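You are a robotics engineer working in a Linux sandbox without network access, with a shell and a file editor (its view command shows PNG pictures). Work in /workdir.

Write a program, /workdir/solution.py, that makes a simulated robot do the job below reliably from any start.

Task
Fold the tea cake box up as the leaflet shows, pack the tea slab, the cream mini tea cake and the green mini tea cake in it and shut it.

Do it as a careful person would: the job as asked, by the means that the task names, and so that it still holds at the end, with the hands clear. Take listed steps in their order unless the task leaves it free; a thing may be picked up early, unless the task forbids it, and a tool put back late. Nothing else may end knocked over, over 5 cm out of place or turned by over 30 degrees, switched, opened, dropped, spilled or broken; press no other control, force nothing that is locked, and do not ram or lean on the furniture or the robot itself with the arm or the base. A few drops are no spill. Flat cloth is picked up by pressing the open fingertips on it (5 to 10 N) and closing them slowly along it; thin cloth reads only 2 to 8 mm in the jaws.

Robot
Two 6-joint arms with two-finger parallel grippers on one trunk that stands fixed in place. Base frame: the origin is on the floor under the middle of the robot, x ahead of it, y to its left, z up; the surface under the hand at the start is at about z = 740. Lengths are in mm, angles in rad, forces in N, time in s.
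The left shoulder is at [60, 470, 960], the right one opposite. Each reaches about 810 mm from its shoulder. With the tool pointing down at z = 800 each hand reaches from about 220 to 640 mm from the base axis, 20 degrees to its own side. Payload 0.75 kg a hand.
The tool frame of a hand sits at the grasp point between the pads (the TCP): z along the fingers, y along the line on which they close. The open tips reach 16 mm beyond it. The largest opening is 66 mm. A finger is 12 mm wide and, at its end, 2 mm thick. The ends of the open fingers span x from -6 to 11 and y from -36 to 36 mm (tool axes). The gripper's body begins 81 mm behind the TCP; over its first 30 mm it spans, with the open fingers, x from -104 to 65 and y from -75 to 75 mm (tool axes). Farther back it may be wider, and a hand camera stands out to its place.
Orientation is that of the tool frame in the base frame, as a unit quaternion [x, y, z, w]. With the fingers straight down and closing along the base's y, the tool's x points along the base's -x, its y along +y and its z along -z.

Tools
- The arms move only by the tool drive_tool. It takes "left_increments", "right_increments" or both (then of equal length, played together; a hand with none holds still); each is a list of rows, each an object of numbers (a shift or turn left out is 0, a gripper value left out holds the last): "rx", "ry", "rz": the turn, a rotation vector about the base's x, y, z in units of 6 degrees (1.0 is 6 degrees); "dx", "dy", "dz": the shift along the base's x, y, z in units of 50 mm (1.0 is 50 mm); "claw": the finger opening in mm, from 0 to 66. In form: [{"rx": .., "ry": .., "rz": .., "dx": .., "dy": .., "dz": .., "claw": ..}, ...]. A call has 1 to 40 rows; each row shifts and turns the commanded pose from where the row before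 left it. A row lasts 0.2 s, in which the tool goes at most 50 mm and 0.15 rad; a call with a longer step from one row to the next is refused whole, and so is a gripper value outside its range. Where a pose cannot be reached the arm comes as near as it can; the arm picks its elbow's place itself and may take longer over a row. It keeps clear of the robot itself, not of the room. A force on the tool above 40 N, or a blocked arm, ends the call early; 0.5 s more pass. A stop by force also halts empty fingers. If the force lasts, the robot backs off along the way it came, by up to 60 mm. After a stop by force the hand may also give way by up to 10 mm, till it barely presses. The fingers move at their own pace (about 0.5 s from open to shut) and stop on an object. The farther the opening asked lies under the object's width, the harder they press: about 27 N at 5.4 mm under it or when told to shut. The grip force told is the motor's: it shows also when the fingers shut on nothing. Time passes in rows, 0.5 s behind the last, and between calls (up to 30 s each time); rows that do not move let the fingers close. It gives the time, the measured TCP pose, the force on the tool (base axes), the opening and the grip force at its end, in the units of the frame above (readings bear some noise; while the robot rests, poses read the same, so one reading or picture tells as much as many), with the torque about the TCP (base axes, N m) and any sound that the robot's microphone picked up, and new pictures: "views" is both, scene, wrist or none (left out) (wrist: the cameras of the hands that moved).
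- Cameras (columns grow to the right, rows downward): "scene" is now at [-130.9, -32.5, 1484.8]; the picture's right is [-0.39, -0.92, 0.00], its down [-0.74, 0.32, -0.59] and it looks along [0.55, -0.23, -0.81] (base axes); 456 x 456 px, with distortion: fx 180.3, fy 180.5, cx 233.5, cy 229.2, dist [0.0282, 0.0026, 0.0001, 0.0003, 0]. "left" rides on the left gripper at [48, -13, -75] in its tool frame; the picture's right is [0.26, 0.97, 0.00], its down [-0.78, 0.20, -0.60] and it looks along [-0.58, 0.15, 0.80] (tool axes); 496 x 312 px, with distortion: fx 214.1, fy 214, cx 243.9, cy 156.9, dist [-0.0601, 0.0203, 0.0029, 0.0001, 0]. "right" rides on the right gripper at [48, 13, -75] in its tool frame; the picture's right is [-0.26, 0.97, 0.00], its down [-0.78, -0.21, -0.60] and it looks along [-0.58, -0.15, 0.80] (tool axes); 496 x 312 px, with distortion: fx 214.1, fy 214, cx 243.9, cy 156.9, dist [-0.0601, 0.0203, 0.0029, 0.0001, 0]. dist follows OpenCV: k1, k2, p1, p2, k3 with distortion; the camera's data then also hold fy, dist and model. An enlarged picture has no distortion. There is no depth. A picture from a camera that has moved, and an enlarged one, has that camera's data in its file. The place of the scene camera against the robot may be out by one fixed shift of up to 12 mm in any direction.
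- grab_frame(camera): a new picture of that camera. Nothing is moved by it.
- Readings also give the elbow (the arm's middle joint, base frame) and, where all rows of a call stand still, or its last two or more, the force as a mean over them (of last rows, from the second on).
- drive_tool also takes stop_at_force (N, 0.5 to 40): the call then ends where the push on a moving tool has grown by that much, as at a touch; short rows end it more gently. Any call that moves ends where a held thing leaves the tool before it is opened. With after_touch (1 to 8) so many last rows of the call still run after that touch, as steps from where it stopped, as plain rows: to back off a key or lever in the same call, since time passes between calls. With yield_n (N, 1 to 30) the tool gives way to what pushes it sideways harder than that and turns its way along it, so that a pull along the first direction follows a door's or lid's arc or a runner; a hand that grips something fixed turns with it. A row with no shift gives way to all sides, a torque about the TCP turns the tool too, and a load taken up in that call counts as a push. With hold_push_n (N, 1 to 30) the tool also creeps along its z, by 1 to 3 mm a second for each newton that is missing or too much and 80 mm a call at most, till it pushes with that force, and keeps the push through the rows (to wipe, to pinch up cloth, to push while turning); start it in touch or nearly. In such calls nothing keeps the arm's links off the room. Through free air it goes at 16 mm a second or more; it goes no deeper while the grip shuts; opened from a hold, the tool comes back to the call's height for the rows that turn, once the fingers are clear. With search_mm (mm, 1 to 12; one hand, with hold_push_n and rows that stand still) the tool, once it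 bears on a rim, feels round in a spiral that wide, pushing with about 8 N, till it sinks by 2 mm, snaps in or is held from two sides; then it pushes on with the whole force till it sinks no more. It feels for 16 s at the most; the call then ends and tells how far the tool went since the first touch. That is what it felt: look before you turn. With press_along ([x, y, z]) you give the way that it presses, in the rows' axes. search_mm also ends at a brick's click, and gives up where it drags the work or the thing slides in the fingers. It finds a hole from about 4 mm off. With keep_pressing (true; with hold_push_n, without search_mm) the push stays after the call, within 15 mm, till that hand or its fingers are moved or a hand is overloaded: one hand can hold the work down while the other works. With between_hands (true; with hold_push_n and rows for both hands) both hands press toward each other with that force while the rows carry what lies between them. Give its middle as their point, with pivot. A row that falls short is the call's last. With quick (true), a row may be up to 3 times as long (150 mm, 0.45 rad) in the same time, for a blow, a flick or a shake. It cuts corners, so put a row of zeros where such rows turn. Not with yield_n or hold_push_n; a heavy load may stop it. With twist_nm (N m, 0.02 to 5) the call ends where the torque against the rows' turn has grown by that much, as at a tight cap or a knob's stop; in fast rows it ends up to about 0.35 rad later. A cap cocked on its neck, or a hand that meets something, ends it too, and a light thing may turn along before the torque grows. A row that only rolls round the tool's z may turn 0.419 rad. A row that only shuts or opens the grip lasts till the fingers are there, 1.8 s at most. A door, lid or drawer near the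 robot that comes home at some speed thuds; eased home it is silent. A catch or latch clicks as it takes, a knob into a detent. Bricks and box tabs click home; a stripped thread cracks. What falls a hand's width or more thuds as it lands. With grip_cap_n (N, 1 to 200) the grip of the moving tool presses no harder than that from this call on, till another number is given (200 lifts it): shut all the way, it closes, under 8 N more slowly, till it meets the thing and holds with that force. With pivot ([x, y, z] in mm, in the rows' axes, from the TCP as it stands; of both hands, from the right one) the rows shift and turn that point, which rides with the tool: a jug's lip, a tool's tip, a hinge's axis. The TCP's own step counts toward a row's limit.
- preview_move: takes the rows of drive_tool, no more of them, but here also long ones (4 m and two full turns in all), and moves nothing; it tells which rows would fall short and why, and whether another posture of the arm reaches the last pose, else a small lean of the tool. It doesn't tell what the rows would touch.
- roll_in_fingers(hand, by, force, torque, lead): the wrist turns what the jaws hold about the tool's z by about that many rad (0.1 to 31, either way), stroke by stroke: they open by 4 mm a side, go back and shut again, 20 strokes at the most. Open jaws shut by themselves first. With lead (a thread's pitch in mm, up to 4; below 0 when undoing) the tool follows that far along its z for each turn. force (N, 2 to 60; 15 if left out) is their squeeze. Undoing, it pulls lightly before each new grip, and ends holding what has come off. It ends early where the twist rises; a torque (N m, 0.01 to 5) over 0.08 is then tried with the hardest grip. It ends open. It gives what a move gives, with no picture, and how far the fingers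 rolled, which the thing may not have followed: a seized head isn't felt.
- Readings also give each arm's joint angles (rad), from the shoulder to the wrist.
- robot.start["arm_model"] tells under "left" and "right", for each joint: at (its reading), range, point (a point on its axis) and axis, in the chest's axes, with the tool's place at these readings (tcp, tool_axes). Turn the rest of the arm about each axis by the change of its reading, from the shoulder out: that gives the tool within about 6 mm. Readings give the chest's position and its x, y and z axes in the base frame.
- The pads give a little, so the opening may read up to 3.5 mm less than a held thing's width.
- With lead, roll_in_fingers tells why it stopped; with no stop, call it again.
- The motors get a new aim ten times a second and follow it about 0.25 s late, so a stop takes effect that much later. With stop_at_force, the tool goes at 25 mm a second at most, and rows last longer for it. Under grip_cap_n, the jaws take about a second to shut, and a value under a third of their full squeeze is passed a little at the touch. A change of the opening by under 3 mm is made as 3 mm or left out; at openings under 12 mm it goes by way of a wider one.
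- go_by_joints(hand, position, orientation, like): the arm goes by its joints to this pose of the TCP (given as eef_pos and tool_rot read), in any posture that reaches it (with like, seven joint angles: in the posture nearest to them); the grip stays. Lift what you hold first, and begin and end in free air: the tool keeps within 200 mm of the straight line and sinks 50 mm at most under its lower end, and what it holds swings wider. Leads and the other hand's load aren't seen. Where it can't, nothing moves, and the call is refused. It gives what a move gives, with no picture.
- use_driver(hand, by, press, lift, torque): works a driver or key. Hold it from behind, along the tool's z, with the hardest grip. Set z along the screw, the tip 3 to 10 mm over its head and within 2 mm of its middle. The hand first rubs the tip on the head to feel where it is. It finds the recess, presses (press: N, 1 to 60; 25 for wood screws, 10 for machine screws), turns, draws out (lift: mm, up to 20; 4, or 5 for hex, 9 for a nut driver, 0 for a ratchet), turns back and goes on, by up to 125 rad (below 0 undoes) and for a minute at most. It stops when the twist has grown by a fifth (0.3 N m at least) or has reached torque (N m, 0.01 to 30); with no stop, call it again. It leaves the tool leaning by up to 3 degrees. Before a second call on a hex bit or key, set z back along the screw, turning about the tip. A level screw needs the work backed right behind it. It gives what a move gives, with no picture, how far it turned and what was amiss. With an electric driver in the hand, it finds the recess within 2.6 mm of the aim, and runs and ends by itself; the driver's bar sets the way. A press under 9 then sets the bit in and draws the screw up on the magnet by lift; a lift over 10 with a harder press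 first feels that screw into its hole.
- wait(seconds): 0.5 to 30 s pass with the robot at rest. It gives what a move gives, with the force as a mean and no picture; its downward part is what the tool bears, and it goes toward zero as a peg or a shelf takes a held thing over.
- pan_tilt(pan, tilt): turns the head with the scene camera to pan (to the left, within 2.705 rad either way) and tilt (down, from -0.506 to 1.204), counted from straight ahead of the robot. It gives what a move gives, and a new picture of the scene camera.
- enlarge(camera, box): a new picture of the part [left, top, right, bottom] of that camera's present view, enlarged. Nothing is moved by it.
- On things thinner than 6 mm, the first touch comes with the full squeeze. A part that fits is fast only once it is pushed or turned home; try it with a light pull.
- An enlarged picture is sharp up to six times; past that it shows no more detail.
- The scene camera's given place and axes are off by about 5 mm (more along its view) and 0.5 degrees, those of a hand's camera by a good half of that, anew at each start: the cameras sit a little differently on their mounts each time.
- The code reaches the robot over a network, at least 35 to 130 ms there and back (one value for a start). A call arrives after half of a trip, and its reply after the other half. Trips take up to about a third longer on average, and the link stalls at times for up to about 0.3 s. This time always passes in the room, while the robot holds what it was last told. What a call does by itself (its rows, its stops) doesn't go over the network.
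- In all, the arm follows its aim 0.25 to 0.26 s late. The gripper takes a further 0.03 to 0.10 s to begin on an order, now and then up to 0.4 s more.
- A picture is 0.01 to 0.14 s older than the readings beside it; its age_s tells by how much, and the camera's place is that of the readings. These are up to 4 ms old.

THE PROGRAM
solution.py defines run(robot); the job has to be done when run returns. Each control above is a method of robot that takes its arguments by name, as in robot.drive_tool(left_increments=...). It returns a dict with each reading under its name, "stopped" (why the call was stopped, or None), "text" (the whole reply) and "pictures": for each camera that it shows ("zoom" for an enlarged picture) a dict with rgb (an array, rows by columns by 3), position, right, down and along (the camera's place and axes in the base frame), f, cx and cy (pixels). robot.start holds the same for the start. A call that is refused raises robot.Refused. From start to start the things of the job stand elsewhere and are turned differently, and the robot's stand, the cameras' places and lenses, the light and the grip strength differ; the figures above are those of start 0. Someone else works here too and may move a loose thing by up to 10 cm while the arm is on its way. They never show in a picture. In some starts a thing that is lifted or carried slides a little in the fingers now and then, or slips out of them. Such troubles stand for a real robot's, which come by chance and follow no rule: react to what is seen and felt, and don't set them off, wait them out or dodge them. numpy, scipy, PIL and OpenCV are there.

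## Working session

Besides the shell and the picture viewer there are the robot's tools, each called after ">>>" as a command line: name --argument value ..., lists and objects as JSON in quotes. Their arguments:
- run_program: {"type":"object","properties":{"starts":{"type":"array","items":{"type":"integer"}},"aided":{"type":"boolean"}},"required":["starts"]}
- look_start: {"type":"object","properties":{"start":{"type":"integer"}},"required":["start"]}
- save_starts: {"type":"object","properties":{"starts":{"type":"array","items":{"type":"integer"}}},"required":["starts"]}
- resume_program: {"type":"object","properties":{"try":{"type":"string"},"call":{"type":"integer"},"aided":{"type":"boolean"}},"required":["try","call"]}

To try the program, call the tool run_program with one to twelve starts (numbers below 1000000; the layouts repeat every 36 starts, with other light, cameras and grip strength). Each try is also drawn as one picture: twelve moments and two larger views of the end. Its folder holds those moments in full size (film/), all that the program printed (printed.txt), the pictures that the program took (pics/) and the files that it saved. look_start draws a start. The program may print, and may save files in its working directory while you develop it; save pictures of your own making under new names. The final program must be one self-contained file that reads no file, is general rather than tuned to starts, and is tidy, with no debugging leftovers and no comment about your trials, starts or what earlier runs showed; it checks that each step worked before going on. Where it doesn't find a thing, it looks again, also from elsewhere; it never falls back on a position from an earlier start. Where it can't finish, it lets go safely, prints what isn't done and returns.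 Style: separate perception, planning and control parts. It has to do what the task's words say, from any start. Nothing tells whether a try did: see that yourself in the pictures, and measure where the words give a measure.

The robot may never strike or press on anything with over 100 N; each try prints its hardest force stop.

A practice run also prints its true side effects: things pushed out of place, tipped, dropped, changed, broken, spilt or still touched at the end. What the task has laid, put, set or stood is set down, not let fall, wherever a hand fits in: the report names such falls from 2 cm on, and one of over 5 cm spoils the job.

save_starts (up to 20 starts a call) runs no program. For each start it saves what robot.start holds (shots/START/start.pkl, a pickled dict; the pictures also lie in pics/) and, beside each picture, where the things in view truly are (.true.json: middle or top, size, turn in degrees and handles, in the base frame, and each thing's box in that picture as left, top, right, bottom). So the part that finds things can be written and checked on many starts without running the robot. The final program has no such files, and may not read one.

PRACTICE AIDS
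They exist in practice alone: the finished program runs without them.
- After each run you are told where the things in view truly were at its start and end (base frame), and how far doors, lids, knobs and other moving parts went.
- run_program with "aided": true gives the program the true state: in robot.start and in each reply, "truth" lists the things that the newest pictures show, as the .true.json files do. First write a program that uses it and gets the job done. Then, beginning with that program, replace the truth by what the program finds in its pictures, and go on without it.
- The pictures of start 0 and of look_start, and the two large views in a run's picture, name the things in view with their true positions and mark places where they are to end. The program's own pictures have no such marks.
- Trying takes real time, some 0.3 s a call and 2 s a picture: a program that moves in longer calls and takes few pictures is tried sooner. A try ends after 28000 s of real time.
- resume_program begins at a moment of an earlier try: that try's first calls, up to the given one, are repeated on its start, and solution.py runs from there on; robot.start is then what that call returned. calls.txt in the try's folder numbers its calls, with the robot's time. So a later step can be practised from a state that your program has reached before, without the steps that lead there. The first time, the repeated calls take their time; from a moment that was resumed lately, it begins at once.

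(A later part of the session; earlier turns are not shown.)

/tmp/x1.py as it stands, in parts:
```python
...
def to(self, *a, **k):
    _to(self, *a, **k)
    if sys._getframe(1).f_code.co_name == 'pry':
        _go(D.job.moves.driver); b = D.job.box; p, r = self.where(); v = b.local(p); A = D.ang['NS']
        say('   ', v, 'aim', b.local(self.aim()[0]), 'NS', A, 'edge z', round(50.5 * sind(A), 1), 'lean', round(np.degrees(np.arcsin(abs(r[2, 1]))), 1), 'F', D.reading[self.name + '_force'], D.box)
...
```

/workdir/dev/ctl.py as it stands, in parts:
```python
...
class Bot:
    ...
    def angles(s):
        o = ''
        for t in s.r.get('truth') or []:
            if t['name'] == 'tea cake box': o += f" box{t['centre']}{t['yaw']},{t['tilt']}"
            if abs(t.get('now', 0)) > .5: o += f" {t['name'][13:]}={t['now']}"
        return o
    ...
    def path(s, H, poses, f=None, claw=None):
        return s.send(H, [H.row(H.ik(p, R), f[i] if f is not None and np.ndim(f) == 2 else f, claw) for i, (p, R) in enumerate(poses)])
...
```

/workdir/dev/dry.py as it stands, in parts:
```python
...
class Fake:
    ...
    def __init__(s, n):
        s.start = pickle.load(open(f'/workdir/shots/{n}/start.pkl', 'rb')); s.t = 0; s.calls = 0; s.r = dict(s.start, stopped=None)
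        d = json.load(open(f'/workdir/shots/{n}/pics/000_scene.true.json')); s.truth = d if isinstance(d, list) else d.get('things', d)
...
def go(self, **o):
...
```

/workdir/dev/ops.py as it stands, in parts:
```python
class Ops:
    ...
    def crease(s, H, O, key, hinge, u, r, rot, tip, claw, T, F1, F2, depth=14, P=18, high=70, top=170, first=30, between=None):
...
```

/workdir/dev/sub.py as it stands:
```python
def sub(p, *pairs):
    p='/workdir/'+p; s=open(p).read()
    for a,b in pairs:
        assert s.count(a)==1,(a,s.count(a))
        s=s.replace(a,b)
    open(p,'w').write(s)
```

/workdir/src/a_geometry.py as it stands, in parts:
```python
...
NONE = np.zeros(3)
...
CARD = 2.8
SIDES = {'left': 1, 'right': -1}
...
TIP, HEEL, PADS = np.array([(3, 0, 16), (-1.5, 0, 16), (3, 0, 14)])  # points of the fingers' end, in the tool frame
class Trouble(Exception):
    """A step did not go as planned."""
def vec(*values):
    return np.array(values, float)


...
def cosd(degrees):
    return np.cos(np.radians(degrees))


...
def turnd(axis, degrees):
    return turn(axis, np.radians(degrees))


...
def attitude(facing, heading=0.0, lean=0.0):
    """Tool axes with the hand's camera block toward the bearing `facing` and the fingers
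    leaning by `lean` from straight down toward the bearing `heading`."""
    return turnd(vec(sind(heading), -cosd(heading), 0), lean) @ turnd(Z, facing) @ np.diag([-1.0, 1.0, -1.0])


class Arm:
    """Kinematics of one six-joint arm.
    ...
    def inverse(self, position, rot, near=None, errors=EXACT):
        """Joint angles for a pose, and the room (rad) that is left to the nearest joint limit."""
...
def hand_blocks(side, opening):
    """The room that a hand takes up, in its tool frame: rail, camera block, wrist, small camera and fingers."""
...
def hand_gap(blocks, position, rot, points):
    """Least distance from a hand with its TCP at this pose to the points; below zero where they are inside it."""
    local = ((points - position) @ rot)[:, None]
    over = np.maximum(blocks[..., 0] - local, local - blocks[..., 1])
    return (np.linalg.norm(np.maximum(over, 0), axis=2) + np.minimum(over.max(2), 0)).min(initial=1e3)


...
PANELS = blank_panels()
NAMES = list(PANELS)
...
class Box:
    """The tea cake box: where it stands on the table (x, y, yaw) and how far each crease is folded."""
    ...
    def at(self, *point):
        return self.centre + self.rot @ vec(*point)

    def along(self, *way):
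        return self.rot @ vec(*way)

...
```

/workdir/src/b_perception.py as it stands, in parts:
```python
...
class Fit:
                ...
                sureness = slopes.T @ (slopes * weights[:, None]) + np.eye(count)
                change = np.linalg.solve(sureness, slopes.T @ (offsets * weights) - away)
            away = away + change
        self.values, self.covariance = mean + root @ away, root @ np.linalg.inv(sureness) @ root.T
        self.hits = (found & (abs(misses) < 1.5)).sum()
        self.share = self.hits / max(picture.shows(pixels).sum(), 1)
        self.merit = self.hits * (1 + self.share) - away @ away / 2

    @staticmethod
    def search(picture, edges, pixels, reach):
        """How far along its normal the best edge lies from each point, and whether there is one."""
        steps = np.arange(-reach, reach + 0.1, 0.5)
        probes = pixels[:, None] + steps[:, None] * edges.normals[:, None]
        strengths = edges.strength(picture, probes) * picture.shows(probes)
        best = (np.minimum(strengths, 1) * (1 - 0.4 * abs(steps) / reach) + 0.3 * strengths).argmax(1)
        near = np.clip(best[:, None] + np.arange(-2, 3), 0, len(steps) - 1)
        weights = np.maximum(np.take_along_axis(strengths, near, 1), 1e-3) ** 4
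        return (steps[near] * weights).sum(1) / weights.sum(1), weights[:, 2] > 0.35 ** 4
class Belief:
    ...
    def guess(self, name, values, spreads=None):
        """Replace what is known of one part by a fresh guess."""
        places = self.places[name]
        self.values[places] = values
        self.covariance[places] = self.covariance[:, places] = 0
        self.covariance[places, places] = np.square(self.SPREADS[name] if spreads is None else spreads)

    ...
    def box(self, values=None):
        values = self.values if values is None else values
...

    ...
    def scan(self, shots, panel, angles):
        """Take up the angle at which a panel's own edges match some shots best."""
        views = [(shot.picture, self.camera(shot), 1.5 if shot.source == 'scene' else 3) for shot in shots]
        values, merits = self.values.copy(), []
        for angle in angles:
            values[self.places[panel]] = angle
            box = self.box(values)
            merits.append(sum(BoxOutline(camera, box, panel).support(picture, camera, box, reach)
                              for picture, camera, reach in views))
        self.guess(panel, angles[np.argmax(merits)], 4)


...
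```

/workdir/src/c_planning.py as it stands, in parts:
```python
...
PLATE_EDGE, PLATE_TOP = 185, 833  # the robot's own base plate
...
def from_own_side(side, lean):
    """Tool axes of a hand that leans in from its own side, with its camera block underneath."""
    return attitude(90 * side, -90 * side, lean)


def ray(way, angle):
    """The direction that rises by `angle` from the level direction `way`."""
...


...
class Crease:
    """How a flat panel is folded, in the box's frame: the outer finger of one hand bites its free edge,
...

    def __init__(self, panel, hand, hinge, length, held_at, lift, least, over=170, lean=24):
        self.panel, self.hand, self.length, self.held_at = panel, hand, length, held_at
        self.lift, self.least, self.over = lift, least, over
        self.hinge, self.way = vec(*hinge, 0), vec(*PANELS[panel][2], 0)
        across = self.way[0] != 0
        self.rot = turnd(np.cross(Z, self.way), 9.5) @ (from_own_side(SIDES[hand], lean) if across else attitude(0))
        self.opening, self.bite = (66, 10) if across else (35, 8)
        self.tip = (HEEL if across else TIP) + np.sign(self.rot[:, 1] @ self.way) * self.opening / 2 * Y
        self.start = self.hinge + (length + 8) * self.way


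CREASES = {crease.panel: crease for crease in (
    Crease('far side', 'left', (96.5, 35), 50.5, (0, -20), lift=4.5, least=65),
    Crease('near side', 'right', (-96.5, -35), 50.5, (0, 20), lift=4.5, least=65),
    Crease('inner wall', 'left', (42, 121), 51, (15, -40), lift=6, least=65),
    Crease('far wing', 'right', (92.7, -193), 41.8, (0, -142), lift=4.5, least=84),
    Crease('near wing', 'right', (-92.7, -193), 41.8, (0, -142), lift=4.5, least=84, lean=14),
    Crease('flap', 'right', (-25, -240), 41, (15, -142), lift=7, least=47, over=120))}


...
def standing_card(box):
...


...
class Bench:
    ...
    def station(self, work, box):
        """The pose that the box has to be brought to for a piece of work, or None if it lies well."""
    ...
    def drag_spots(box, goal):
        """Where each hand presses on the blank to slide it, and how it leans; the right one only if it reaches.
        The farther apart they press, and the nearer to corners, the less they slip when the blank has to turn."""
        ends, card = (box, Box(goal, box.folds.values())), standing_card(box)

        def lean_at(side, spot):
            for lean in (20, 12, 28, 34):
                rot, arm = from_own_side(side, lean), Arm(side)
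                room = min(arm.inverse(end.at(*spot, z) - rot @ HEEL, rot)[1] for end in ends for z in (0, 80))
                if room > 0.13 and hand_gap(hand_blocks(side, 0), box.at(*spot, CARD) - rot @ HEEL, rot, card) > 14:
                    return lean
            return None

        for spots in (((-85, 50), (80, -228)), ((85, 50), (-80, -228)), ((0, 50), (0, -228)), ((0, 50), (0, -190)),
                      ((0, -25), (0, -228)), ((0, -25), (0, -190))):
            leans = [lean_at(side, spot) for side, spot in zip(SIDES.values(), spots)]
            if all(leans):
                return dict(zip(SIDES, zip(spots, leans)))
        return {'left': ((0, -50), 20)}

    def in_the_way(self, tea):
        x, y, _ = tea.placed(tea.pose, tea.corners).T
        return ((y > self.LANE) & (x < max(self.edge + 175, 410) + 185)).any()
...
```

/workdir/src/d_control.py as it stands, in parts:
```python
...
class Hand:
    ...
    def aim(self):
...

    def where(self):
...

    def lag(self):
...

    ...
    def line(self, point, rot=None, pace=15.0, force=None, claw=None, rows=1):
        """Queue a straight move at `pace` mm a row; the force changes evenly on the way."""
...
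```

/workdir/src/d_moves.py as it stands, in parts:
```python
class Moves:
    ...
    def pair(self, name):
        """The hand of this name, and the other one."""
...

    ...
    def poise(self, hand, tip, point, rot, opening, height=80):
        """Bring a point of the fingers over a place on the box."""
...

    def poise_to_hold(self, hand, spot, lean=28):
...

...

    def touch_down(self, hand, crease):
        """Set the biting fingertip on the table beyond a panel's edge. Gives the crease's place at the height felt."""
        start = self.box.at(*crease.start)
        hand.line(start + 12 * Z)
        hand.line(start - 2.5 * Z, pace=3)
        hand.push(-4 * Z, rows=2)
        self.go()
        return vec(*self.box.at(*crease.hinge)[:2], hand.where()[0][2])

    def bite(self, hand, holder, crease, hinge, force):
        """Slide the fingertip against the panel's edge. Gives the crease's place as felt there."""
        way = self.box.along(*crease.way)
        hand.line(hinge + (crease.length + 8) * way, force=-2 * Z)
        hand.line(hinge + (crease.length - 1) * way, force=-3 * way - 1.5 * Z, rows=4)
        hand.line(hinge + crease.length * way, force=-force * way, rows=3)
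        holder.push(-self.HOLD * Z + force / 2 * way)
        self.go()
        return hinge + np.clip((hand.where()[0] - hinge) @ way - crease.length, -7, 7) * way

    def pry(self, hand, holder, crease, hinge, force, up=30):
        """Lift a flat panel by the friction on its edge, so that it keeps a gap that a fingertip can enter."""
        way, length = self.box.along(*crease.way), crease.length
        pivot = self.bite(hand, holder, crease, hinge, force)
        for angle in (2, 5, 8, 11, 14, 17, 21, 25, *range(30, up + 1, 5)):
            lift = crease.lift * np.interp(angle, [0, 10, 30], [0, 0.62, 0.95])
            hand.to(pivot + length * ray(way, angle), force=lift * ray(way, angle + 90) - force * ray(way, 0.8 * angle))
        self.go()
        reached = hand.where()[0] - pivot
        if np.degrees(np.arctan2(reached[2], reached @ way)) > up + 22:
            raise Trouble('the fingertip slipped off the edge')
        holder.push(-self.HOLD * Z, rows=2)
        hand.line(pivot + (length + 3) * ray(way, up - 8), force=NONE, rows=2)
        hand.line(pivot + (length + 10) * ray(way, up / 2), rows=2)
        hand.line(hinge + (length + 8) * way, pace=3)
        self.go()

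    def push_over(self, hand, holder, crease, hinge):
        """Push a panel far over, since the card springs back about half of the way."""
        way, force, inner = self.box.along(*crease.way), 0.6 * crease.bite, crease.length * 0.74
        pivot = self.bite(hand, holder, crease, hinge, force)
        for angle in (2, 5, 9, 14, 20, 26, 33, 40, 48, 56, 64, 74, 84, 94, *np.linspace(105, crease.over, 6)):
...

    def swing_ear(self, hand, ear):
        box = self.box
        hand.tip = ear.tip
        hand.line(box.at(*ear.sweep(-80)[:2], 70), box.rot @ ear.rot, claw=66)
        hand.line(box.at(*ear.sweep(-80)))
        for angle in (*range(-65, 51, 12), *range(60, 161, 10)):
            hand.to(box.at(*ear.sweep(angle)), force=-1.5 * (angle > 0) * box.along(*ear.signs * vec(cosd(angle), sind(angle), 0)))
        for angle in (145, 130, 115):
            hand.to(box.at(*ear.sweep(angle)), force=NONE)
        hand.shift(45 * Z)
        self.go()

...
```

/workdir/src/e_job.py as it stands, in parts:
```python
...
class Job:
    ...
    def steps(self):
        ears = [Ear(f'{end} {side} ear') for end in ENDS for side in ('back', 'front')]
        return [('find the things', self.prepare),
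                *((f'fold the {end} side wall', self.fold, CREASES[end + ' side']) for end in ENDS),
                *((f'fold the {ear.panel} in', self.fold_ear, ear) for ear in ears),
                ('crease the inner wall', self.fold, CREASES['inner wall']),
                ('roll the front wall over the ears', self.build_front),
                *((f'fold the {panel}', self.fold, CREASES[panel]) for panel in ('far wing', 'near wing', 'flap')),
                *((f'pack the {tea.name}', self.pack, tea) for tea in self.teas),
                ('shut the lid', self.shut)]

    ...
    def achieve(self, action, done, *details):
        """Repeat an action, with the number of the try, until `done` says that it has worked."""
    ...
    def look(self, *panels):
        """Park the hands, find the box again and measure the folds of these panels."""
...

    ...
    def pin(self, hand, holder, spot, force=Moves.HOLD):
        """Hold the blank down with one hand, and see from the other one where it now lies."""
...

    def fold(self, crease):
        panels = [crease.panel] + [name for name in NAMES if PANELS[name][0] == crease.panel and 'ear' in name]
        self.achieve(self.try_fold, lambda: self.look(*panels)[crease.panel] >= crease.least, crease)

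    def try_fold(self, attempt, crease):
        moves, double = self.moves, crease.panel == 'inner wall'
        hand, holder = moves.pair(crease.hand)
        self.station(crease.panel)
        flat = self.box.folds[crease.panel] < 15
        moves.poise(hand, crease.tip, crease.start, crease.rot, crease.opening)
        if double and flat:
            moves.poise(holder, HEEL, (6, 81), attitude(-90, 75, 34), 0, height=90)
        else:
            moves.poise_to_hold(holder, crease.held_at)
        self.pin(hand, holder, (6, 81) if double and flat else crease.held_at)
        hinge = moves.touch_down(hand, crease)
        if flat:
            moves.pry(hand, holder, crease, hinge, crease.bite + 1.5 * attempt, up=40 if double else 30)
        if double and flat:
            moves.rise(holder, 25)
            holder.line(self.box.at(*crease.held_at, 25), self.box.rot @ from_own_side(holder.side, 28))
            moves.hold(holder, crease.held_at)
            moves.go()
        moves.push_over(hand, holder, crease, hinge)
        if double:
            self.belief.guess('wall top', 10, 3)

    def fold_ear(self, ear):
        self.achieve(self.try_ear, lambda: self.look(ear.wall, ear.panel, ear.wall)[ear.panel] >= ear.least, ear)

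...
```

```bash
cd /workdir && grep -v "confirm" runs/051_start1/log.txt | awk '$1>=189' | grep -v "station\| pin \|_ear\|nudge\|touch_down" | cut -c1-170
```

```text
189   t<look 1.00/402 [436.4  54.9   3. ] err [ 0.4 -0.1  0. ] NS=82(84) Nfe=-36(-37) Nbe=-34(-34) 
189 === 3 fold the far back ear in t=415
196 drag L[-48,53,2] e[-7,1,-1] F[0,1,4] o0 R[-58,-228,3] e[-1,-2,0] F[2,0,2] o0 box=[397, 55, 1] 
198   t<look 1.00/406 [396.8  55.    1.1] err [-0.2 -0.   0.1] 
202   s<pin 0.99/134 [399.3  54.3   0.8] err [ 1.3  0.3 -0.2] 
210   t<look 1.01/419 [398.7  53.9   1.3] err [-0.3 -0.1  0.3] FS=75(74) Fbe=94(94) 
210 === 4 fold the far front ear in t=470
214   s<pin 0.99/166 [398.9  53.5   1.4] err [-0.1 -0.5  0.4] 
221   t<look 1.01/408 [398.8  54.2   1.4] err [-0.2 -0.8  0.4] FS=79(78) Ffe=75(75) 
221 === 5 fold the near back ear in t=501
225   s<pin 0.94/103 [400.1  54.2   1.2] err [ 1.1 -0.8  0.2] 
233   t<look 1.00/421 [399.3  54.2   1.4] err [ 0.3 -0.8  0.4] NS=81(82) Nbe=96(94) 
233 === 6 fold the near front ear in t=539
237   s<pin 0.92/98 [399.5  54.8   1.5] err [ 0.5 -0.2  0.5] 
244   t<look 1.00/423 [399.1  54.1   1.4] err [0.1 0.1 0.4] NS=83(85) Nfe=83(82) 
244 === 7 crease the inner wall t=572
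248   s<pin 1.01/93 [398.8  53.8   1.4] err [ 0.8 -0.2  0.4] 
250 bite L[40,171,0] e[-2,-1,0] F[-1,9,3] o37 R[5,84,3] e[-2,2,1] F[-2,-7,21] o0 
251 pry L[42,155,37] e[0,-5,5] F[-4,14,3] o37 top=21 inn=23 box=[397, 51, 0] 
252 pry L[38,177,0] e[-4,-3,1] F[-1,-1,3] o35 R[6,82,3] e[-1,1,1] F[-2,-3,18] o0 top=4 inn=6 
253 try_fold R[19,-40,3] e[4,0,0] F[-1,-2,19] o0 box=[397, 53, 0] 
254 bite L[39,169,0] e[-3,-3,0] F[1,5,4] o36 R[19,-40,3] e[4,0,0] F[-1,-4,20] o0 
255 push_over L[46,97,0] e[4,17,-4] F[-2,10,20] o36 R[19,-41,3] e[4,-1,0] F[0,-2,20] o0 NS=84 fw=38 top=23 inn=16 Ffe=109 
256 STOP stopped in row 3 (left hand): the held thing left the tool; the commanded pose is now the measured one
257 push_over L[42,145,96] e[0,-1,-2] F[0,-1,-2] o34 R[20,-41,3] e[5,-1,0] F[0,-3,24] o0 FS=76 fw=24 top=10 inn=10 Ffe=75 box=[399, 52, -1] 
264   t<look 0.84/365 [398.9  52.   -0.9] err [-0.1 -0.   0.1] inn=33(10) 
268   s<pin FAIL 0.58/55 [400.1  51.8  -1.2] err [ 1.1 -0.2 -0.2] 
271 bite L[41,171,0] e[-1,-1,1] F[-2,6,3] o35 R[13,-38,3] e[-2,2,1] F[-5,-8,20] o0 top=6 inn=6 
272 push_over L[47,101,-1] e[5,19,-4] F[-7,12,20] o35 R[14,-39,3] e[-1,1,0] F[1,-3,21] o0 fw=38 top=23 inn=17 
273 push_over L[41,145,98] e[-1,-2,0] F[1,-1,-3] o34 R[14,-38,3] e[-1,2,0] F[1,-1,21] o0 FS=74 fw=21 top=10 inn=10 
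278   t<look 0.84/364 [400.4  52.3  -1.5] err [ 0.4 -0.7  0.5] inn=31(10) 
282   s<pin FAIL 0.55/53 [401.8  52.   -1.9] err [ 1.8 -1.   0.1] 
285 bite L[42,171,0] e[0,-1,1] F[-1,6,3] o35 R[13,-38,3] e[-2,2,0] F[-2,-6,22] o0 top=6 inn=6 
286 push_over L[48,100,-1] e[6,18,-4] F[-6,13,19] o35 R[14,-38,3] e[-1,2,0] F[-2,-4,20] o0 fw=38 top=23 inn=17 box=[401, 52, -2] 
287 push_over L[41,146,98] e[-1,-1,1] F[0,-2,-3] o34 R[13,-38,3] e[-2,2,0] F[-2,-2,20] o0 fw=22 top=10 inn=10 
292   t<look 0.84/366 [401.5  52.3  -2. ] err [ 0.5  0.3 -0. ] inn=30(10) 
299 drag L[-18,-30,3] e[-5,1,0] F[0,-1,3] o0 R[-10,-233,3] e[-3,0,0] F[1,1,5] o0 fw=21 box=[389, 48, -1] 
301   t<look 0.85/365 [389.6  47.8  -1.3] err [ 0.6 -0.2 -0.3] 
305   s<pin FAIL 0.55/49 [390.7  47.7  -1.6] err [ 1.7 -0.3 -0.6] 
308 bite L[42,170,0] e[0,-2,1] F[1,5,1] o36 R[14,-38,3] e[-1,2,0] F[-2,-6,22] o0 top=6 inn=6 
309 push_over L[48,100,-1] e[6,18,-4] F[-9,17,21] o37 R[15,-38,3] e[0,1,0] F[1,-2,21] o0 fw=38 top=23 inn=17 box=[391, 47, -2] 
310 push_over L[43,145,98] e[1,-2,1] F[0,-1,-4] o35 R[15,-38,3] e[0,1,0] F[-1,-2,21] o0 fw=22 top=10 inn=10 
315   t<look 0.84/363 [391.2  47.6  -2.1] err [ 0.2 -0.4 -0.1] inn=30(10) 
319   s<pin FAIL 0.54/50 [392.3  47.4  -2.4] err [ 1.3 -0.6 -0.4] 
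322 bite L[42,170,0] e[0,-2,1] F[-2,7,2] o36 R[13,-36,3] e[-2,4,0] F[-4,-6,21] o0 top=6 inn=6 
323 push_over L[49,99,-1] e[7,18,-4] F[-5,12,22] o37 R[13,-37,3] e[-2,3,0] F[-1,-3,20] o0 fw=38 top=23 inn=17 
324 push_over L[42,145,97] e[0,-2,-1] F[0,-1,-4] o35 R[13,-37,3] e[-2,3,1] F[-1,-3,20] o0 fw=21 top=10 inn=10 
329   t<look 0.84/363 [392.3  47.1  -2.8] err [0.3 0.1 0.2] inn=30(10) 
329 TROUBLE it did not hold
330 end t=775 fw=0 top=7 inn=30 bw=0 lid=0 flap=0 FS=77 Ffe=75 Fbe=94 Fw=0 NS=82 Nfe=83 Nbe=95 Nw=0
```

```bash
cd /workdir && sed -n 87,130p dev/ops.py | cut -c1-250; grep -l "double()" dev/e*.py; sed -n 1,40p runs/022*/printed.txt | cut -c1-160; sed -n 1,45p runs/025*/printed.txt | cut -c1-160
```

```text
    def jaws(s, H, outer, inner, force=None, rows=1):
        outer, inner = np.array(outer, float), np.array(inner, float); v = outer - inner
        H.tip = vec(2.5, 0, 16); claw = min(66, np.hypot(*v) + 3)
        H.line(s.W(0, *(outer + inner) / 2), s.g.Rb @ attitude(0, -90, np.degrees(np.arctan2(-v[1], v[0]))), force=force, claw=claw, rows=rows)
    def double(s):
        d, L, R, g, W = s.d, s.L, s.R, s.g, s.W
        s.hold(R, 5, 82, rot=attitude(-90, 75, 34), claw=0, high=110)
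        def between():
            R.shift(0 * X, force=(0, 0, 0), rows=2); R.shift(vec(0, -10, 20)); s.hold(R, 0, -12, high=25, claw=20)
        s.crease(L, R, 'inn', (0, 121), Y, 51, attitude(0, -90, 20), vec(2.5, 12.5, 16), 28, 6, 11, 5, first=40, between=between)
        L.tip = vec(2.5, 0, 16); att = lambda lean: g.Rb @ attitude(0, -90, lean)
        L.line(W(0, 123, 70), att(4), claw=45); L.line(W(0, 123, 32), att(0)); L.shift(0 * X, claw=0, rows=4); g.rep(L, 'grip')
        for phi in range(5, 46, 5): L.to(W(0, 66.5 + 57 * cosd(phi) - 2, 31.4 + 57 * sind(phi)), force=5 * Z)
        g.rep(L, 'lifted')
        L.line(W(0, 114, 54), force=(0, 0, 0)); L.shift(0 * X, claw=66, rows=3); g.rep(L, 'let go')
        R.shift(0 * X, force=(0, 0, 0), rows=2); R.shift(12 * Z); s.hold(R, 0, -50, high=15, claw=20)
    def roll(s):
        d, L, R, g, W = s.d, s.L, s.R, s.g, s.W
        at = lambda phi, r: vec(66.5 + r * cosd(phi) + 1.4 * sind(phi), 1.4 + r * sind(phi))
        reach = lambda lean: 63 * vec(-cosd(lean), sind(lean))
        for O, lean in ((vec(142, 40), 10), (vec(135, 6), 30), (at(8, 50), 30)): s.jaws(L, O, O + reach(lean))
        for A in ((20, 30, 40, 50, 60, 70), (80, 89)):
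            for phi in A:
                O = at(phi, np.interp(phi, [10, 50], [50, 44])); s.jaws(L, O, O + reach(np.interp(phi, [50, 90], [30, 48])), force=3 * (Z * cosd(phi) - g.Rb[:, 1] * sind(phi)))
            g.rep(L, f'raise{phi}')
    def tuck(s):
        d, L, R, g, W = s.d, s.L, s.R, s.g, s.W
        root = vec(64.5, 57); r = 42
        def pose(th, F):
            O = vec(68.5, np.interp(th, [55, 120, 180], [45, 30, 17])); I = root + np.interp(th, [55, 90], [46, r]) * vec(-sind(th), cosd(th)) + 1.4 * vec(cosd(th), sind(th))
            s.jaws(L, O, I, force=-F * Z, rows=2)
        def inner():
            p, rot = L.where(); p = g.Rb.T @ (p - rot[:, 1] * (L.opening / 2 - 1.5) * np.sign(rot[:, 1] @ g.Rb[:, 1]) - g.c); v = p[1:] - root
            return np.hypot(*v), np.degrees(np.arctan2(-v[0], v[1]))
        for th in (55, 70, 90): pose(th, (th > 80) * 4)
        g.rep(L, 'roll90'); F = 6
        for k in range(12):
            rr, th = inner(); print('   r, th', round(rr), round(th), 'open', L.opening, 'F', F)
            if th > 165: break
            pose(min(178, th + 12), F); g.rep(L, 'roll')
            if inner()[1] < th + 7: F = min(F + 4, 20)
        L.shift(0 * X, claw=0, rows=4, force=-5 * Z); g.rep(L, 'pinch'); print(L.opening); g.zoom(W(0, 60, 20))
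        L.shift(0 * X, claw=30, rows=3, force=0 * Z); g.rep(L, 'open'); L.shift(60 * Z); g.rep(L, 'up')
    def move(s, H, x, y, yaw, F=8):
dev/e17.py
zero left [ 9.6 -7.  -8.2 -7.4 -3.6  9.9]
zero right [-4.3 -8.8  8.2  4.4 -2.6 -7.6]
hold r [-2.2 -7.6  3.4] e [-2.2  2.4  0.4] F [-2 -2 10] Ffe=79.5 Nfe=83.2 FS=57.8 NS=61.5 Nbe=82.1 Fbe=79.0 box=(373, 80, 2.0, 0)
drag r [ -3.7 -10.2   3.8] e [-2.7  0.7  0.8] F [5 8 4] box=(362, 66, 2.0, 0)
hold r [ 4.1 83.1  3.1] e [-0.9  1.1  0.1] F [ 3  5 17] 
down l [ -0.5 181.    1. ] e [-0.5  1.   8. ] F [-14  13  33] 
in 12 l [ -1.2 168.7   1.5] e [-1.2 -3.3  0.5] F [0 9 0] 
arc l [ -1.1 142.   46.5] e [ -1.1 -11.1   8.1] F [-3 10  7] inn=51.1 top=14.9
   polar [52.6 60. ]
off l [  0.7 179.7   1.1] e [ 0.7 -0.3  0.1] F [ 1 -1  4] inn=12.9 top=0.2
hold r [  1.7 -15.7   3.4] e [ 1.7 -0.7  0.4] F [-4 -6 20] 
in 5 l [ -1.9 165.9   1.2] e [-1.9 -6.1  0.2] F [ 0 -1 -1] inn=17.4 top=1.1
push40 l [ -1.3 144.9  35. ] e [-1.3 -5.9  2.2] F [ 0  4 -3] inn=36.4 top=8.8 fw=8.5
push94 l [  2.4 113.8  38.7] e [ 2.4  3.7 -1.4] F [-4 10  2] inn=80.7 top=17.0 fw=12.2
push170.0 l [ 2.5 78.5  9.8] e [ 2.5  4.  -1.5] F [-4  7  6] inn=154.6 top=19.9 fw=-0.0
flat l [ 2.7 77.3  5.9] e [2.7 3.5 1. ] F [-3  8 20] top=25.6
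done l [  1.2 142.3 100. ] e [ 1.2  0.9 -0.3] F [-2  0 -4] inn=84.6 top=9.8
zero left [ -3.1 -13.7   5.2   0.1   2.9  -7.2]
zero right [-4.6 -9.9  9.4 -2.3  1.2  2.2]
hold r [ 1.7 82.9  3.4] e [-3.3  0.9  0.4] F [ 0 -1 17] Ffe=80.8 Nfe=86.0 FS=78.7 NS=83.2 Nbe=87.0 Fbe=79.9 box=(369, 51, 7.0, 0)
down l [ -1.9 180.4   0.8] e [-1.9  0.4  3.8] F [-6  9 24] 
in 11 l [ -1.9 168.9   1.3] e [-1.9 -3.1  0.5] F [ 2  8 -1] 
arc l [ -1.1 151.4  40.3] e [-1.1 -5.6  6.7] F [-7 16  9] inn=38.4 top=14.2
   polar [51.8 49.8]
off l [ -0.7 179.2   0.8] e [-0.7 -0.8  0. ] F [ 1 -1  5] inn=13.4 top=0.0
hold r [  0.1 -14.1   3.3] e [ 0.2 -1.1  0.3] F [-4 -4 21] box=(369, 52, 7.0, 0)
in 5 l [ -3.4 166.    1.1] e [-3.2 -5.1  0.3] F [2 0 0] inn=16.0
push40 l [ -2.5 143.8  35.1] e [-1.2 -6.6  3.8] F [-1  5 -5] inn=37.0 top=8.2 fw=9.1 box=(370, 53, 7.0, 0)
push94 l [  0.7 116.1  36.6] e [ 1.9  4.6 -1.3] F [-5 12  2] inn=76.2 top=15.9 fw=12.7
push170.0 l [ 0.4 81.1  9.8] e [ 1.6  3.4 -0.9] F [-5  7  7] inn=154.7 top=19.3 fw=-0.0
flat l [ 0.5 80.   5.6] e [1.8 2.9 0.9] F [-5  9 22] top=25.5
done l [ -2.2 142.   99.5] e [-1.   0.3  1.2] F [-1  0 -3] inn=85.3 top=9.8
grip l [ -0.1 125.1  31.5] e [-0.1  2.1 -0.5] F [-5  8  4] inn=83.7 top=7.6
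lifted l [  0.1 109.6  70.1] e [ 0.1  4.8 -1.6] F [-1  4 -8] inn=40.7 fw=43.0
let go l [ -0.6 115.6  51.9] e [-0.6  1.6 -2.1] F [ 0 -1  1] inn=66.5 fw=17.5
hold r [  0.5 -50.3   3.3] e [ 0.5 -0.3  0.3] F [ 2  1 21] 
raise70 l [ 0.4 58.3 62.8] e [ 0.4 -0.1  0.3] F [ 4  0 -4] Ffe=82.9 inn=67.2 top=8.4 fw=66.6 FS=77.4
raise89 l [ 0.3 48.6 68.9] e [0.3 1.2 0.2] F [1 2 2] Ffe=87.5 fw=82.7 Nfe=88.3 FS=76.5
roll90 l [ 3.9 48.9 51.2] e [3.9 1.1 3.5] F [-4  6  4] Ffe=89.7 inn=80.0 top=6.3 fw=88.3 Nfe=89.3
roll120 l [ 6.4 49.7 46.3] e [ 6.4 -0.1 10.7] F [-6 10 12] Ffe=92.5 inn=91.7 top=8.4 fw=90.9 Nfe=94.5 FS=79.4
   near: hands=12
roll150 l [ 7.6 53.1 42. ] e [ 7.6 -3.1 16.2] F [-6 10 17] Ffe=90.7 inn=106.0 top=11.0 Nfe=91.0 FS=81.4
   near: hands=9
roll178 l [ 7.4 57.2 41.8] e [ 7.4 -7.2 21.6] F [ 1  1 14] inn=112.6 top=13.7 FS=82.8
   near: hands=17
pinch l [ 7.4 59.3 42. ] e [ 7.4 -5.1 21.7] F [-1  3 16] inn=116.5 top=16.6 FS=83.9 NS=84.0
21.0
   near: hands=17
open l [ 6.7 59.8 42. ] e [ 6.7 -4.6 21.7] F [ 1 -1  1] Ffe=89.3 inn=113.6 top=14.2 fw=88.4 Nfe=89.4
up l [ 2.1 64.9 81.8] e [2.1 0.5 1.6] F [-1  0 -3] Ffe=81.1 inn=85.2 top=9.9 fw=51.0 Nfe=86.1 FS=78.8 NS=83.2
up r [ -25.9 -291.2  188.6] e [-0.1  0.9 -1.4] F [ 5  4 -1] 
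```

```bash
cd /workdir && python3 - <<'EOF'
import sys; sys.path.insert(0,'dev')
from sub import sub
sub('src/c_planning.py',
("""    def __init__(self, panel, hand, hinge, length, held_at, lift, least, over=170, lean=24):
        self.panel, self.hand, self.length, self.held_at = panel, hand, length, held_at
        self.lift, self.least, self.over = lift, least, over
        self.hinge, self.way = vec(*hinge, 0), vec(*PANELS[panel][2], 0)
        across = self.way[0] != 0
        self.rot = turnd(np.cross(Z, self.way), 9.5) @ (from_own_side(SIDES[hand], lean) if across else attitude(0))
        self.opening, self.bite = (66, 10) if across else (35, 8)
        self.tip""","""    def __init__(self, panel, hand, hinge, length, held_at, lift, over, press, least, lean=24):
        self.panel, self.hand, self.length, self.held_at = panel, hand, length, held_at
        self.lift, self.over, self.press, self.least = lift, over, press, least
        self.hinge, self.way = vec(*hinge, 0), vec(*PANELS[panel][2], 0)
        across = self.way[0] != 0
        self.rot = turnd(np.cross(Z, self.way), 9.5) @ (from_own_side(SIDES[hand], lean) if across else attitude(0))
        self.opening, self.bite, self.up = (66, 10, 26) if across else (35, 11, 36 if panel == 'inner wall' else 26)
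        self.springs_to = 0.55 * (over - 10)
        self.tip"""),
("""    Crease('far side', 'left', (96.5, 35), 50.5, (0, -20), lift=4.5, least=65),
    Crease('near side', 'right', (-96.5, -35), 50.5, (0, 20), lift=4.5, least=65),
    Crease('inner wall', 'left', (42, 121), 51, (15, -40), lift=6, least=65),
    Crease('far wing', 'right', (92.7, -193), 41.8, (0, -142), lift=4.5, least=84),
    Crease('near wing', 'right', (-92.7, -193), 41.8, (0, -142), lift=4.5, least=84, lean=14),
    Crease('flap', 'right', (-25, -240), 41, (15, -142), lift=7, least=47, over=120))}
""","""    Crease('far side', 'left', (96.5, 35), 50.5, (0, -20), lift=4.5, over=158, press=23, least=72),
    Crease('near side', 'right', (-96.5, -35), 50.5, (0, 20), lift=4.5, over=158, press=23, least=72),
    Crease('inner wall', 'left', (0, 121), 51, (0, -40), lift=6, over=176, press=16, least=72),
    Crease('far wing', 'right', (92.7, -193), 41.8, (0, -142), lift=4.5, over=176, press=15, least=84),
    Crease('near wing', 'right', (-92.7, -193), 41.8, (0, -142), lift=4.5, over=176, press=15, least=84, lean=14),
    Crease('flap', 'right', (-25, -240), 41, (15, -142), lift=7, over=120, press=4, least=47))}
# The inner wall is begun with a finger on the front wall, which would rise with it otherwise.
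BEGUN_CREASE = Crease('inner wall', 'left', (42, 121), 51, (6, 81), lift=6, over=85, press=4, least=28)
BEGUN_HOLD = attitude(-90, 75, 34)
"""),
("""    @staticmethod
    def drag_spots(box, goal):""","""    def drag_spots(self, box, goal):"""),
("""        ends, card = (box, Box(goal, box.folds.values())), standing_card(box)

        def lean_at(side, spot):
            for lean in (20, 12, 28, 34):
                rot, arm = from_own_side(side, lean), Arm(side)
                room = min(arm.inverse(end.at(*spot, z) - rot @ HEEL, rot)[1] for end in ends for z in (0, 80))
                if room > 0.13 and hand_gap(hand_blocks(side, 0), box.at(*spot, CARD) - rot @ HEEL, rot, card) > 14:
                    return lean
            return None

        for spots in (((-85, 50), (80, -228)), ((85, 50), (-80, -228)), ((0, 50), (0, -228)), ((0, 50), (0, -190)),
                      ((0, -25), (0, -228)), ((0, -25), (0, -190))):
            leans = [lean_at(side, spot) for side, spot in zip(SIDES.values(), spots)]
            if all(leans):
                return dict(zip(SIDES, zip(spots, leans)))
        return {'left': ((0, -50), 20)}
""","""        ends, card = (box, Box(goal, box.folds.values())), standing_card(box)

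        def lean_at(side, spot):
            if min(end.at(*spot, 0)[0] for end in ends) < PLATE_EDGE + 95:
                return None
            for lean in (20, 12, 28, 34):
                rot, arm = from_own_side(side, lean), Arm(side)
                room = min(arm.inverse(end.at(*spot, z) - rot @ HEEL, rot)[1] for end in ends for z in (0, 80))
                if room > 0.13 and hand_gap(hand_blocks(side, 0), box.at(*spot, CARD) - rot @ HEEL, rot, card) > 14:
                    return lean
            return None

        diagonals = [((-85, 50), (80, -228)), ((85, 50), (-80, -228))]
        for spots in (*diagonals, *itertools.product(((0, 50), (0, -25), (0, -70)), ((0, -228), (0, -195), (50, -228)))):
            leans = [lean_at(side, spot) for side, spot in zip(SIDES.values(), spots)]
            if all(leans):
                return dict(zip(SIDES, zip(spots, leans)))
        return {'left': ((0, -50), 20)}
"""))
sub('src/c_planning.py',("""    def drag_spots(self, box, goal):""","""    @staticmethod
    def drag_spots(box, goal):"""))
s=open('src/d_moves.py').read()
a=s.index('    def touch_down('); b=s.index('    def swing_ear(')
s=s[:a]+'''    def touch_down(self, hand, crease):
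        """Set the biting fingertip on the table beyond a panel's edge. Gives the crease's place at the height felt."""
        start = self.box.at(*crease.start)
        hand.line(vec(*start[:2], hand.aim()[0][2]))
        hand.line(start + 12 * Z)
        hand.line(start - 2.5 * Z, pace=3)
        hand.push(-4 * Z, rows=2)
        self.go()
        return vec(*self.box.at(*crease.hinge)[:2], hand.where()[0][2])

    def bite(self, hand, holder, crease, hinge, force, seat=0.0):
        """Slide the fingertip against the panel's edge, pressing it down with `seat` so that it bites at the foot."""
        way = self.box.along(*crease.way)
        hand.line(hinge + (crease.length + 8) * way, force=-2 * Z)
        hand.line(hinge + (crease.length - 1) * way, force=-3 * way - 1.5 * Z, rows=4)
        hand.push(-3 * way - seat * Z, rows=2)
        hand.line(hinge + crease.length * way, force=-force * way - seat * Z, rows=3)
        holder.push(-self.HOLD * Z + force / 2 * way, rows=9)
        self.go()

    def pry(self, hand, holder, crease, hinge):
        """Lift a flat panel by the friction on its edge, so that it keeps a gap that a fingertip can enter.
        Gives the crease's place as felt at the edge."""
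        way, length = self.box.along(*crease.way), crease.length
        self.bite(hand, holder, crease, hinge, crease.bite, seat=6)
        hinge = hinge + np.clip((hand.where()[0] - hinge) @ way - length, -4, 4) * way
        hand.push(-crease.bite * way - 2 * Z, rows=1)
        for angle in (0, *range(2, 15, 3), *np.linspace(17, crease.up, crease.up // 7)):
            lift = crease.lift * np.interp(angle, [0, 10, 30], [0, 0.62, 0.95])
            hand.to(hinge + length * ray(way, angle), force=lift * ray(way, angle + 90) - crease.bite * ray(way, 0.85 * angle))
        self.go()
        if hand.lag() @ way > 18:
            raise Trouble('the fingertip slipped off the edge')
        holder.push(-self.HOLD * Z, rows=2)
        hand.line(hinge + (length + 3) * ray(way, crease.up - 8), force=NONE, rows=2)
        hand.line(hinge + (length + 10) * ray(way, crease.up / 2), rows=2)
        hand.line(hinge + (length + 8) * way, pace=3)
        return hinge

    def push_over(self, hand, holder, crease, hinge):
        """Push a panel far over, since the card springs back about half of the way."""
        way, force = self.box.along(*crease.way), 0.55 * crease.bite

        def under(angle):
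            radius = crease.length - np.interp(angle, [25, 60, 100, 150], [0, 12, 12, 9])
            return hinge + radius * ray(way, angle) + np.interp(angle, [90, 180], [0, 4]) * Z

        self.bite(hand, holder, crease, hinge, force)
        for angle in (2, 5, 9, 14, 20, 26, 33, *np.linspace(40, crease.over, (crease.over - 30) // 10)):
            push = (crease.lift * np.interp(angle, [0, 15, 30, 90], [0, 0.6, 0.9, 0.6]) * ray(way, angle + 90)
                    - np.interp(angle, [25, 60], [force, 0]) * ray(way, angle))
            hand.to(under(angle), force=push)
            holder.push(-self.HOLD * Z - (push @ way) / 2 * way, rows=1)
        hand.push(crease.press * ray(way, crease.over + 90), rows=4)
        self.go()
        holder.push(-self.HOLD * Z, rows=2)
        hand.push(NONE, rows=2)
        for angle in np.arange(crease.over, crease.springs_to - 30, -15):
            hand.to(under(angle))
        hand.line(hinge + (crease.length * cosd(crease.springs_to - 30) + 12) * way + 95 * Z)
        self.go()

'''+s[b:]
open('src/d_moves.py','w').write(s)
s=open('src/e_job.py').read()
a=s.index('    def fold(self'); b=s.index('    def fold_ear(')
s=s[:a]+'''    def fold(self, crease):
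        panels = [crease.panel] + [name for name in NAMES if PANELS[name][0] == crease.panel and 'ear' in name]
        if crease.panel == 'inner wall':
            panels.insert(0, 'front wall')
        self.achieve(self.try_fold, lambda: self.look(*panels)[crease.panel] >= crease.least, crease)

    def try_fold(self, _, crease):
        moves = self.moves
        hand, holder = moves.pair(crease.hand)
        self.station(crease.panel)
        moves.poise(hand, crease.tip, crease.start, crease.rot, crease.opening)
        if crease is BEGUN_CREASE:
            moves.poise(holder, HEEL, crease.held_at, BEGUN_HOLD, 0, height=90)
        else:
            moves.poise_to_hold(holder, crease.held_at)
        self.pin(hand, holder, crease.held_at)
        hinge = moves.touch_down(hand, crease)
        if self.box.folds[crease.panel] < 12:
            hinge = moves.pry(hand, holder, crease, hinge)
        moves.push_over(hand, holder, crease, hinge)
        self.belief.guess(crease.panel, crease.springs_to, 5)
        if crease.panel == 'inner wall':
            self.belief.guess('wall top', crease.springs_to / 10, 3)

'''+s[b:]
open('src/e_job.py','w').write(s)
sub('src/e_job.py',("""                ('crease the inner wall', self.fold, CREASES['inner wall']),
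""","""                ('bend the inner wall up', self.fold, BEGUN_CREASE),
                ('crease the inner wall', self.fold, CREASES['inner wall']),
"""))
sub('src/b_perception.py',("""        self.guess(panel, angles[np.argmax(merits)], 4)
""","""        surprise = np.minimum(abs(angles - self[panel]) / 6, 4)
        self.guess(panel, angles[np.argmax(merits - surprise)], 4)
"""),("""Take up the angle at which a panel's own edges match some shots best.""","""Take up the angle at which a panel's own edges match some shots best; in doubt, the one expected."""))
EOF
sed -n 70,110p dev/dry.py
```

```text
        if w: F.warn.append(f"{F.k}:{'<'.join(names)} {' '.join(w)}")
    for h in self.hands: h.trace = []
    _go(self, **o)
import functools
PTS = functools.cache(lambda side, o: points(hand_blocks(side, o)))
Hand.step, Driver.go = step, go
_w = Moves.let_go
def withdraw(s): print('   TROUBLE step', F.k, sys.exc_info()[1]); [setattr(h, 'trace', []) for h in s.hands]; _w(s)
Moves.let_go = withdraw
_t = Bench.transfer
def transfer(s, tea, spots, *a):
    r = _t(s, tea, spots, *a); show = lambda rot: f'f{np.degrees(np.arctan2(-rot[1, 0], -rot[0, 0])):.0f} l{np.degrees(np.arccos(-rot[2, 2])):.0f}'
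    if '-v' in sys.argv or not r: print('   transfer', tea.name, tea.pose[:3], len(spots), r and f'{show(r.take)} -> {r.spot[:3]} {show(r.put)}')
    return r
Bench.transfer = transfer
_s = Job.steps
def steps(job):
    def w(k, st):
        def f(*a): F.k = k; st(*a)
        return f
    return [(what, w(k, st), *r) for k, (what, st, *r) in enumerate(_s(job))]
Job.steps = steps; Job.TRIES = 2
if __name__ == '__main__':
  for n in [int(v) for v in sys.argv[1:] if v[0] != '-']:
    F = Fake(n); F.back, F.edge = LAY[n]; F.pose = true_flat(F.truth); F.pics = 0; F.warn = []; F.moves = []
    T = [t for t in F.truth if t['name'] == 'tea slab'] + [t for t in F.truth if t['name'] == 'mini tea cake']
    F.teas = [vec(*t['centre'][:2], t['yaw'], TABLE) for t in T]
    F.teas += [vec(400, -440, 0, TABLE), vec(500, -440, 0, TABLE)][:3 - len(T)]
    print('== layout', n, F.pose); run(F); print('   calls', F.calls, 'pics', F.pics, f'time {F.t:.0f}', F.moves); print('   ', '; '.join(dict.fromkeys(F.warn)))
```

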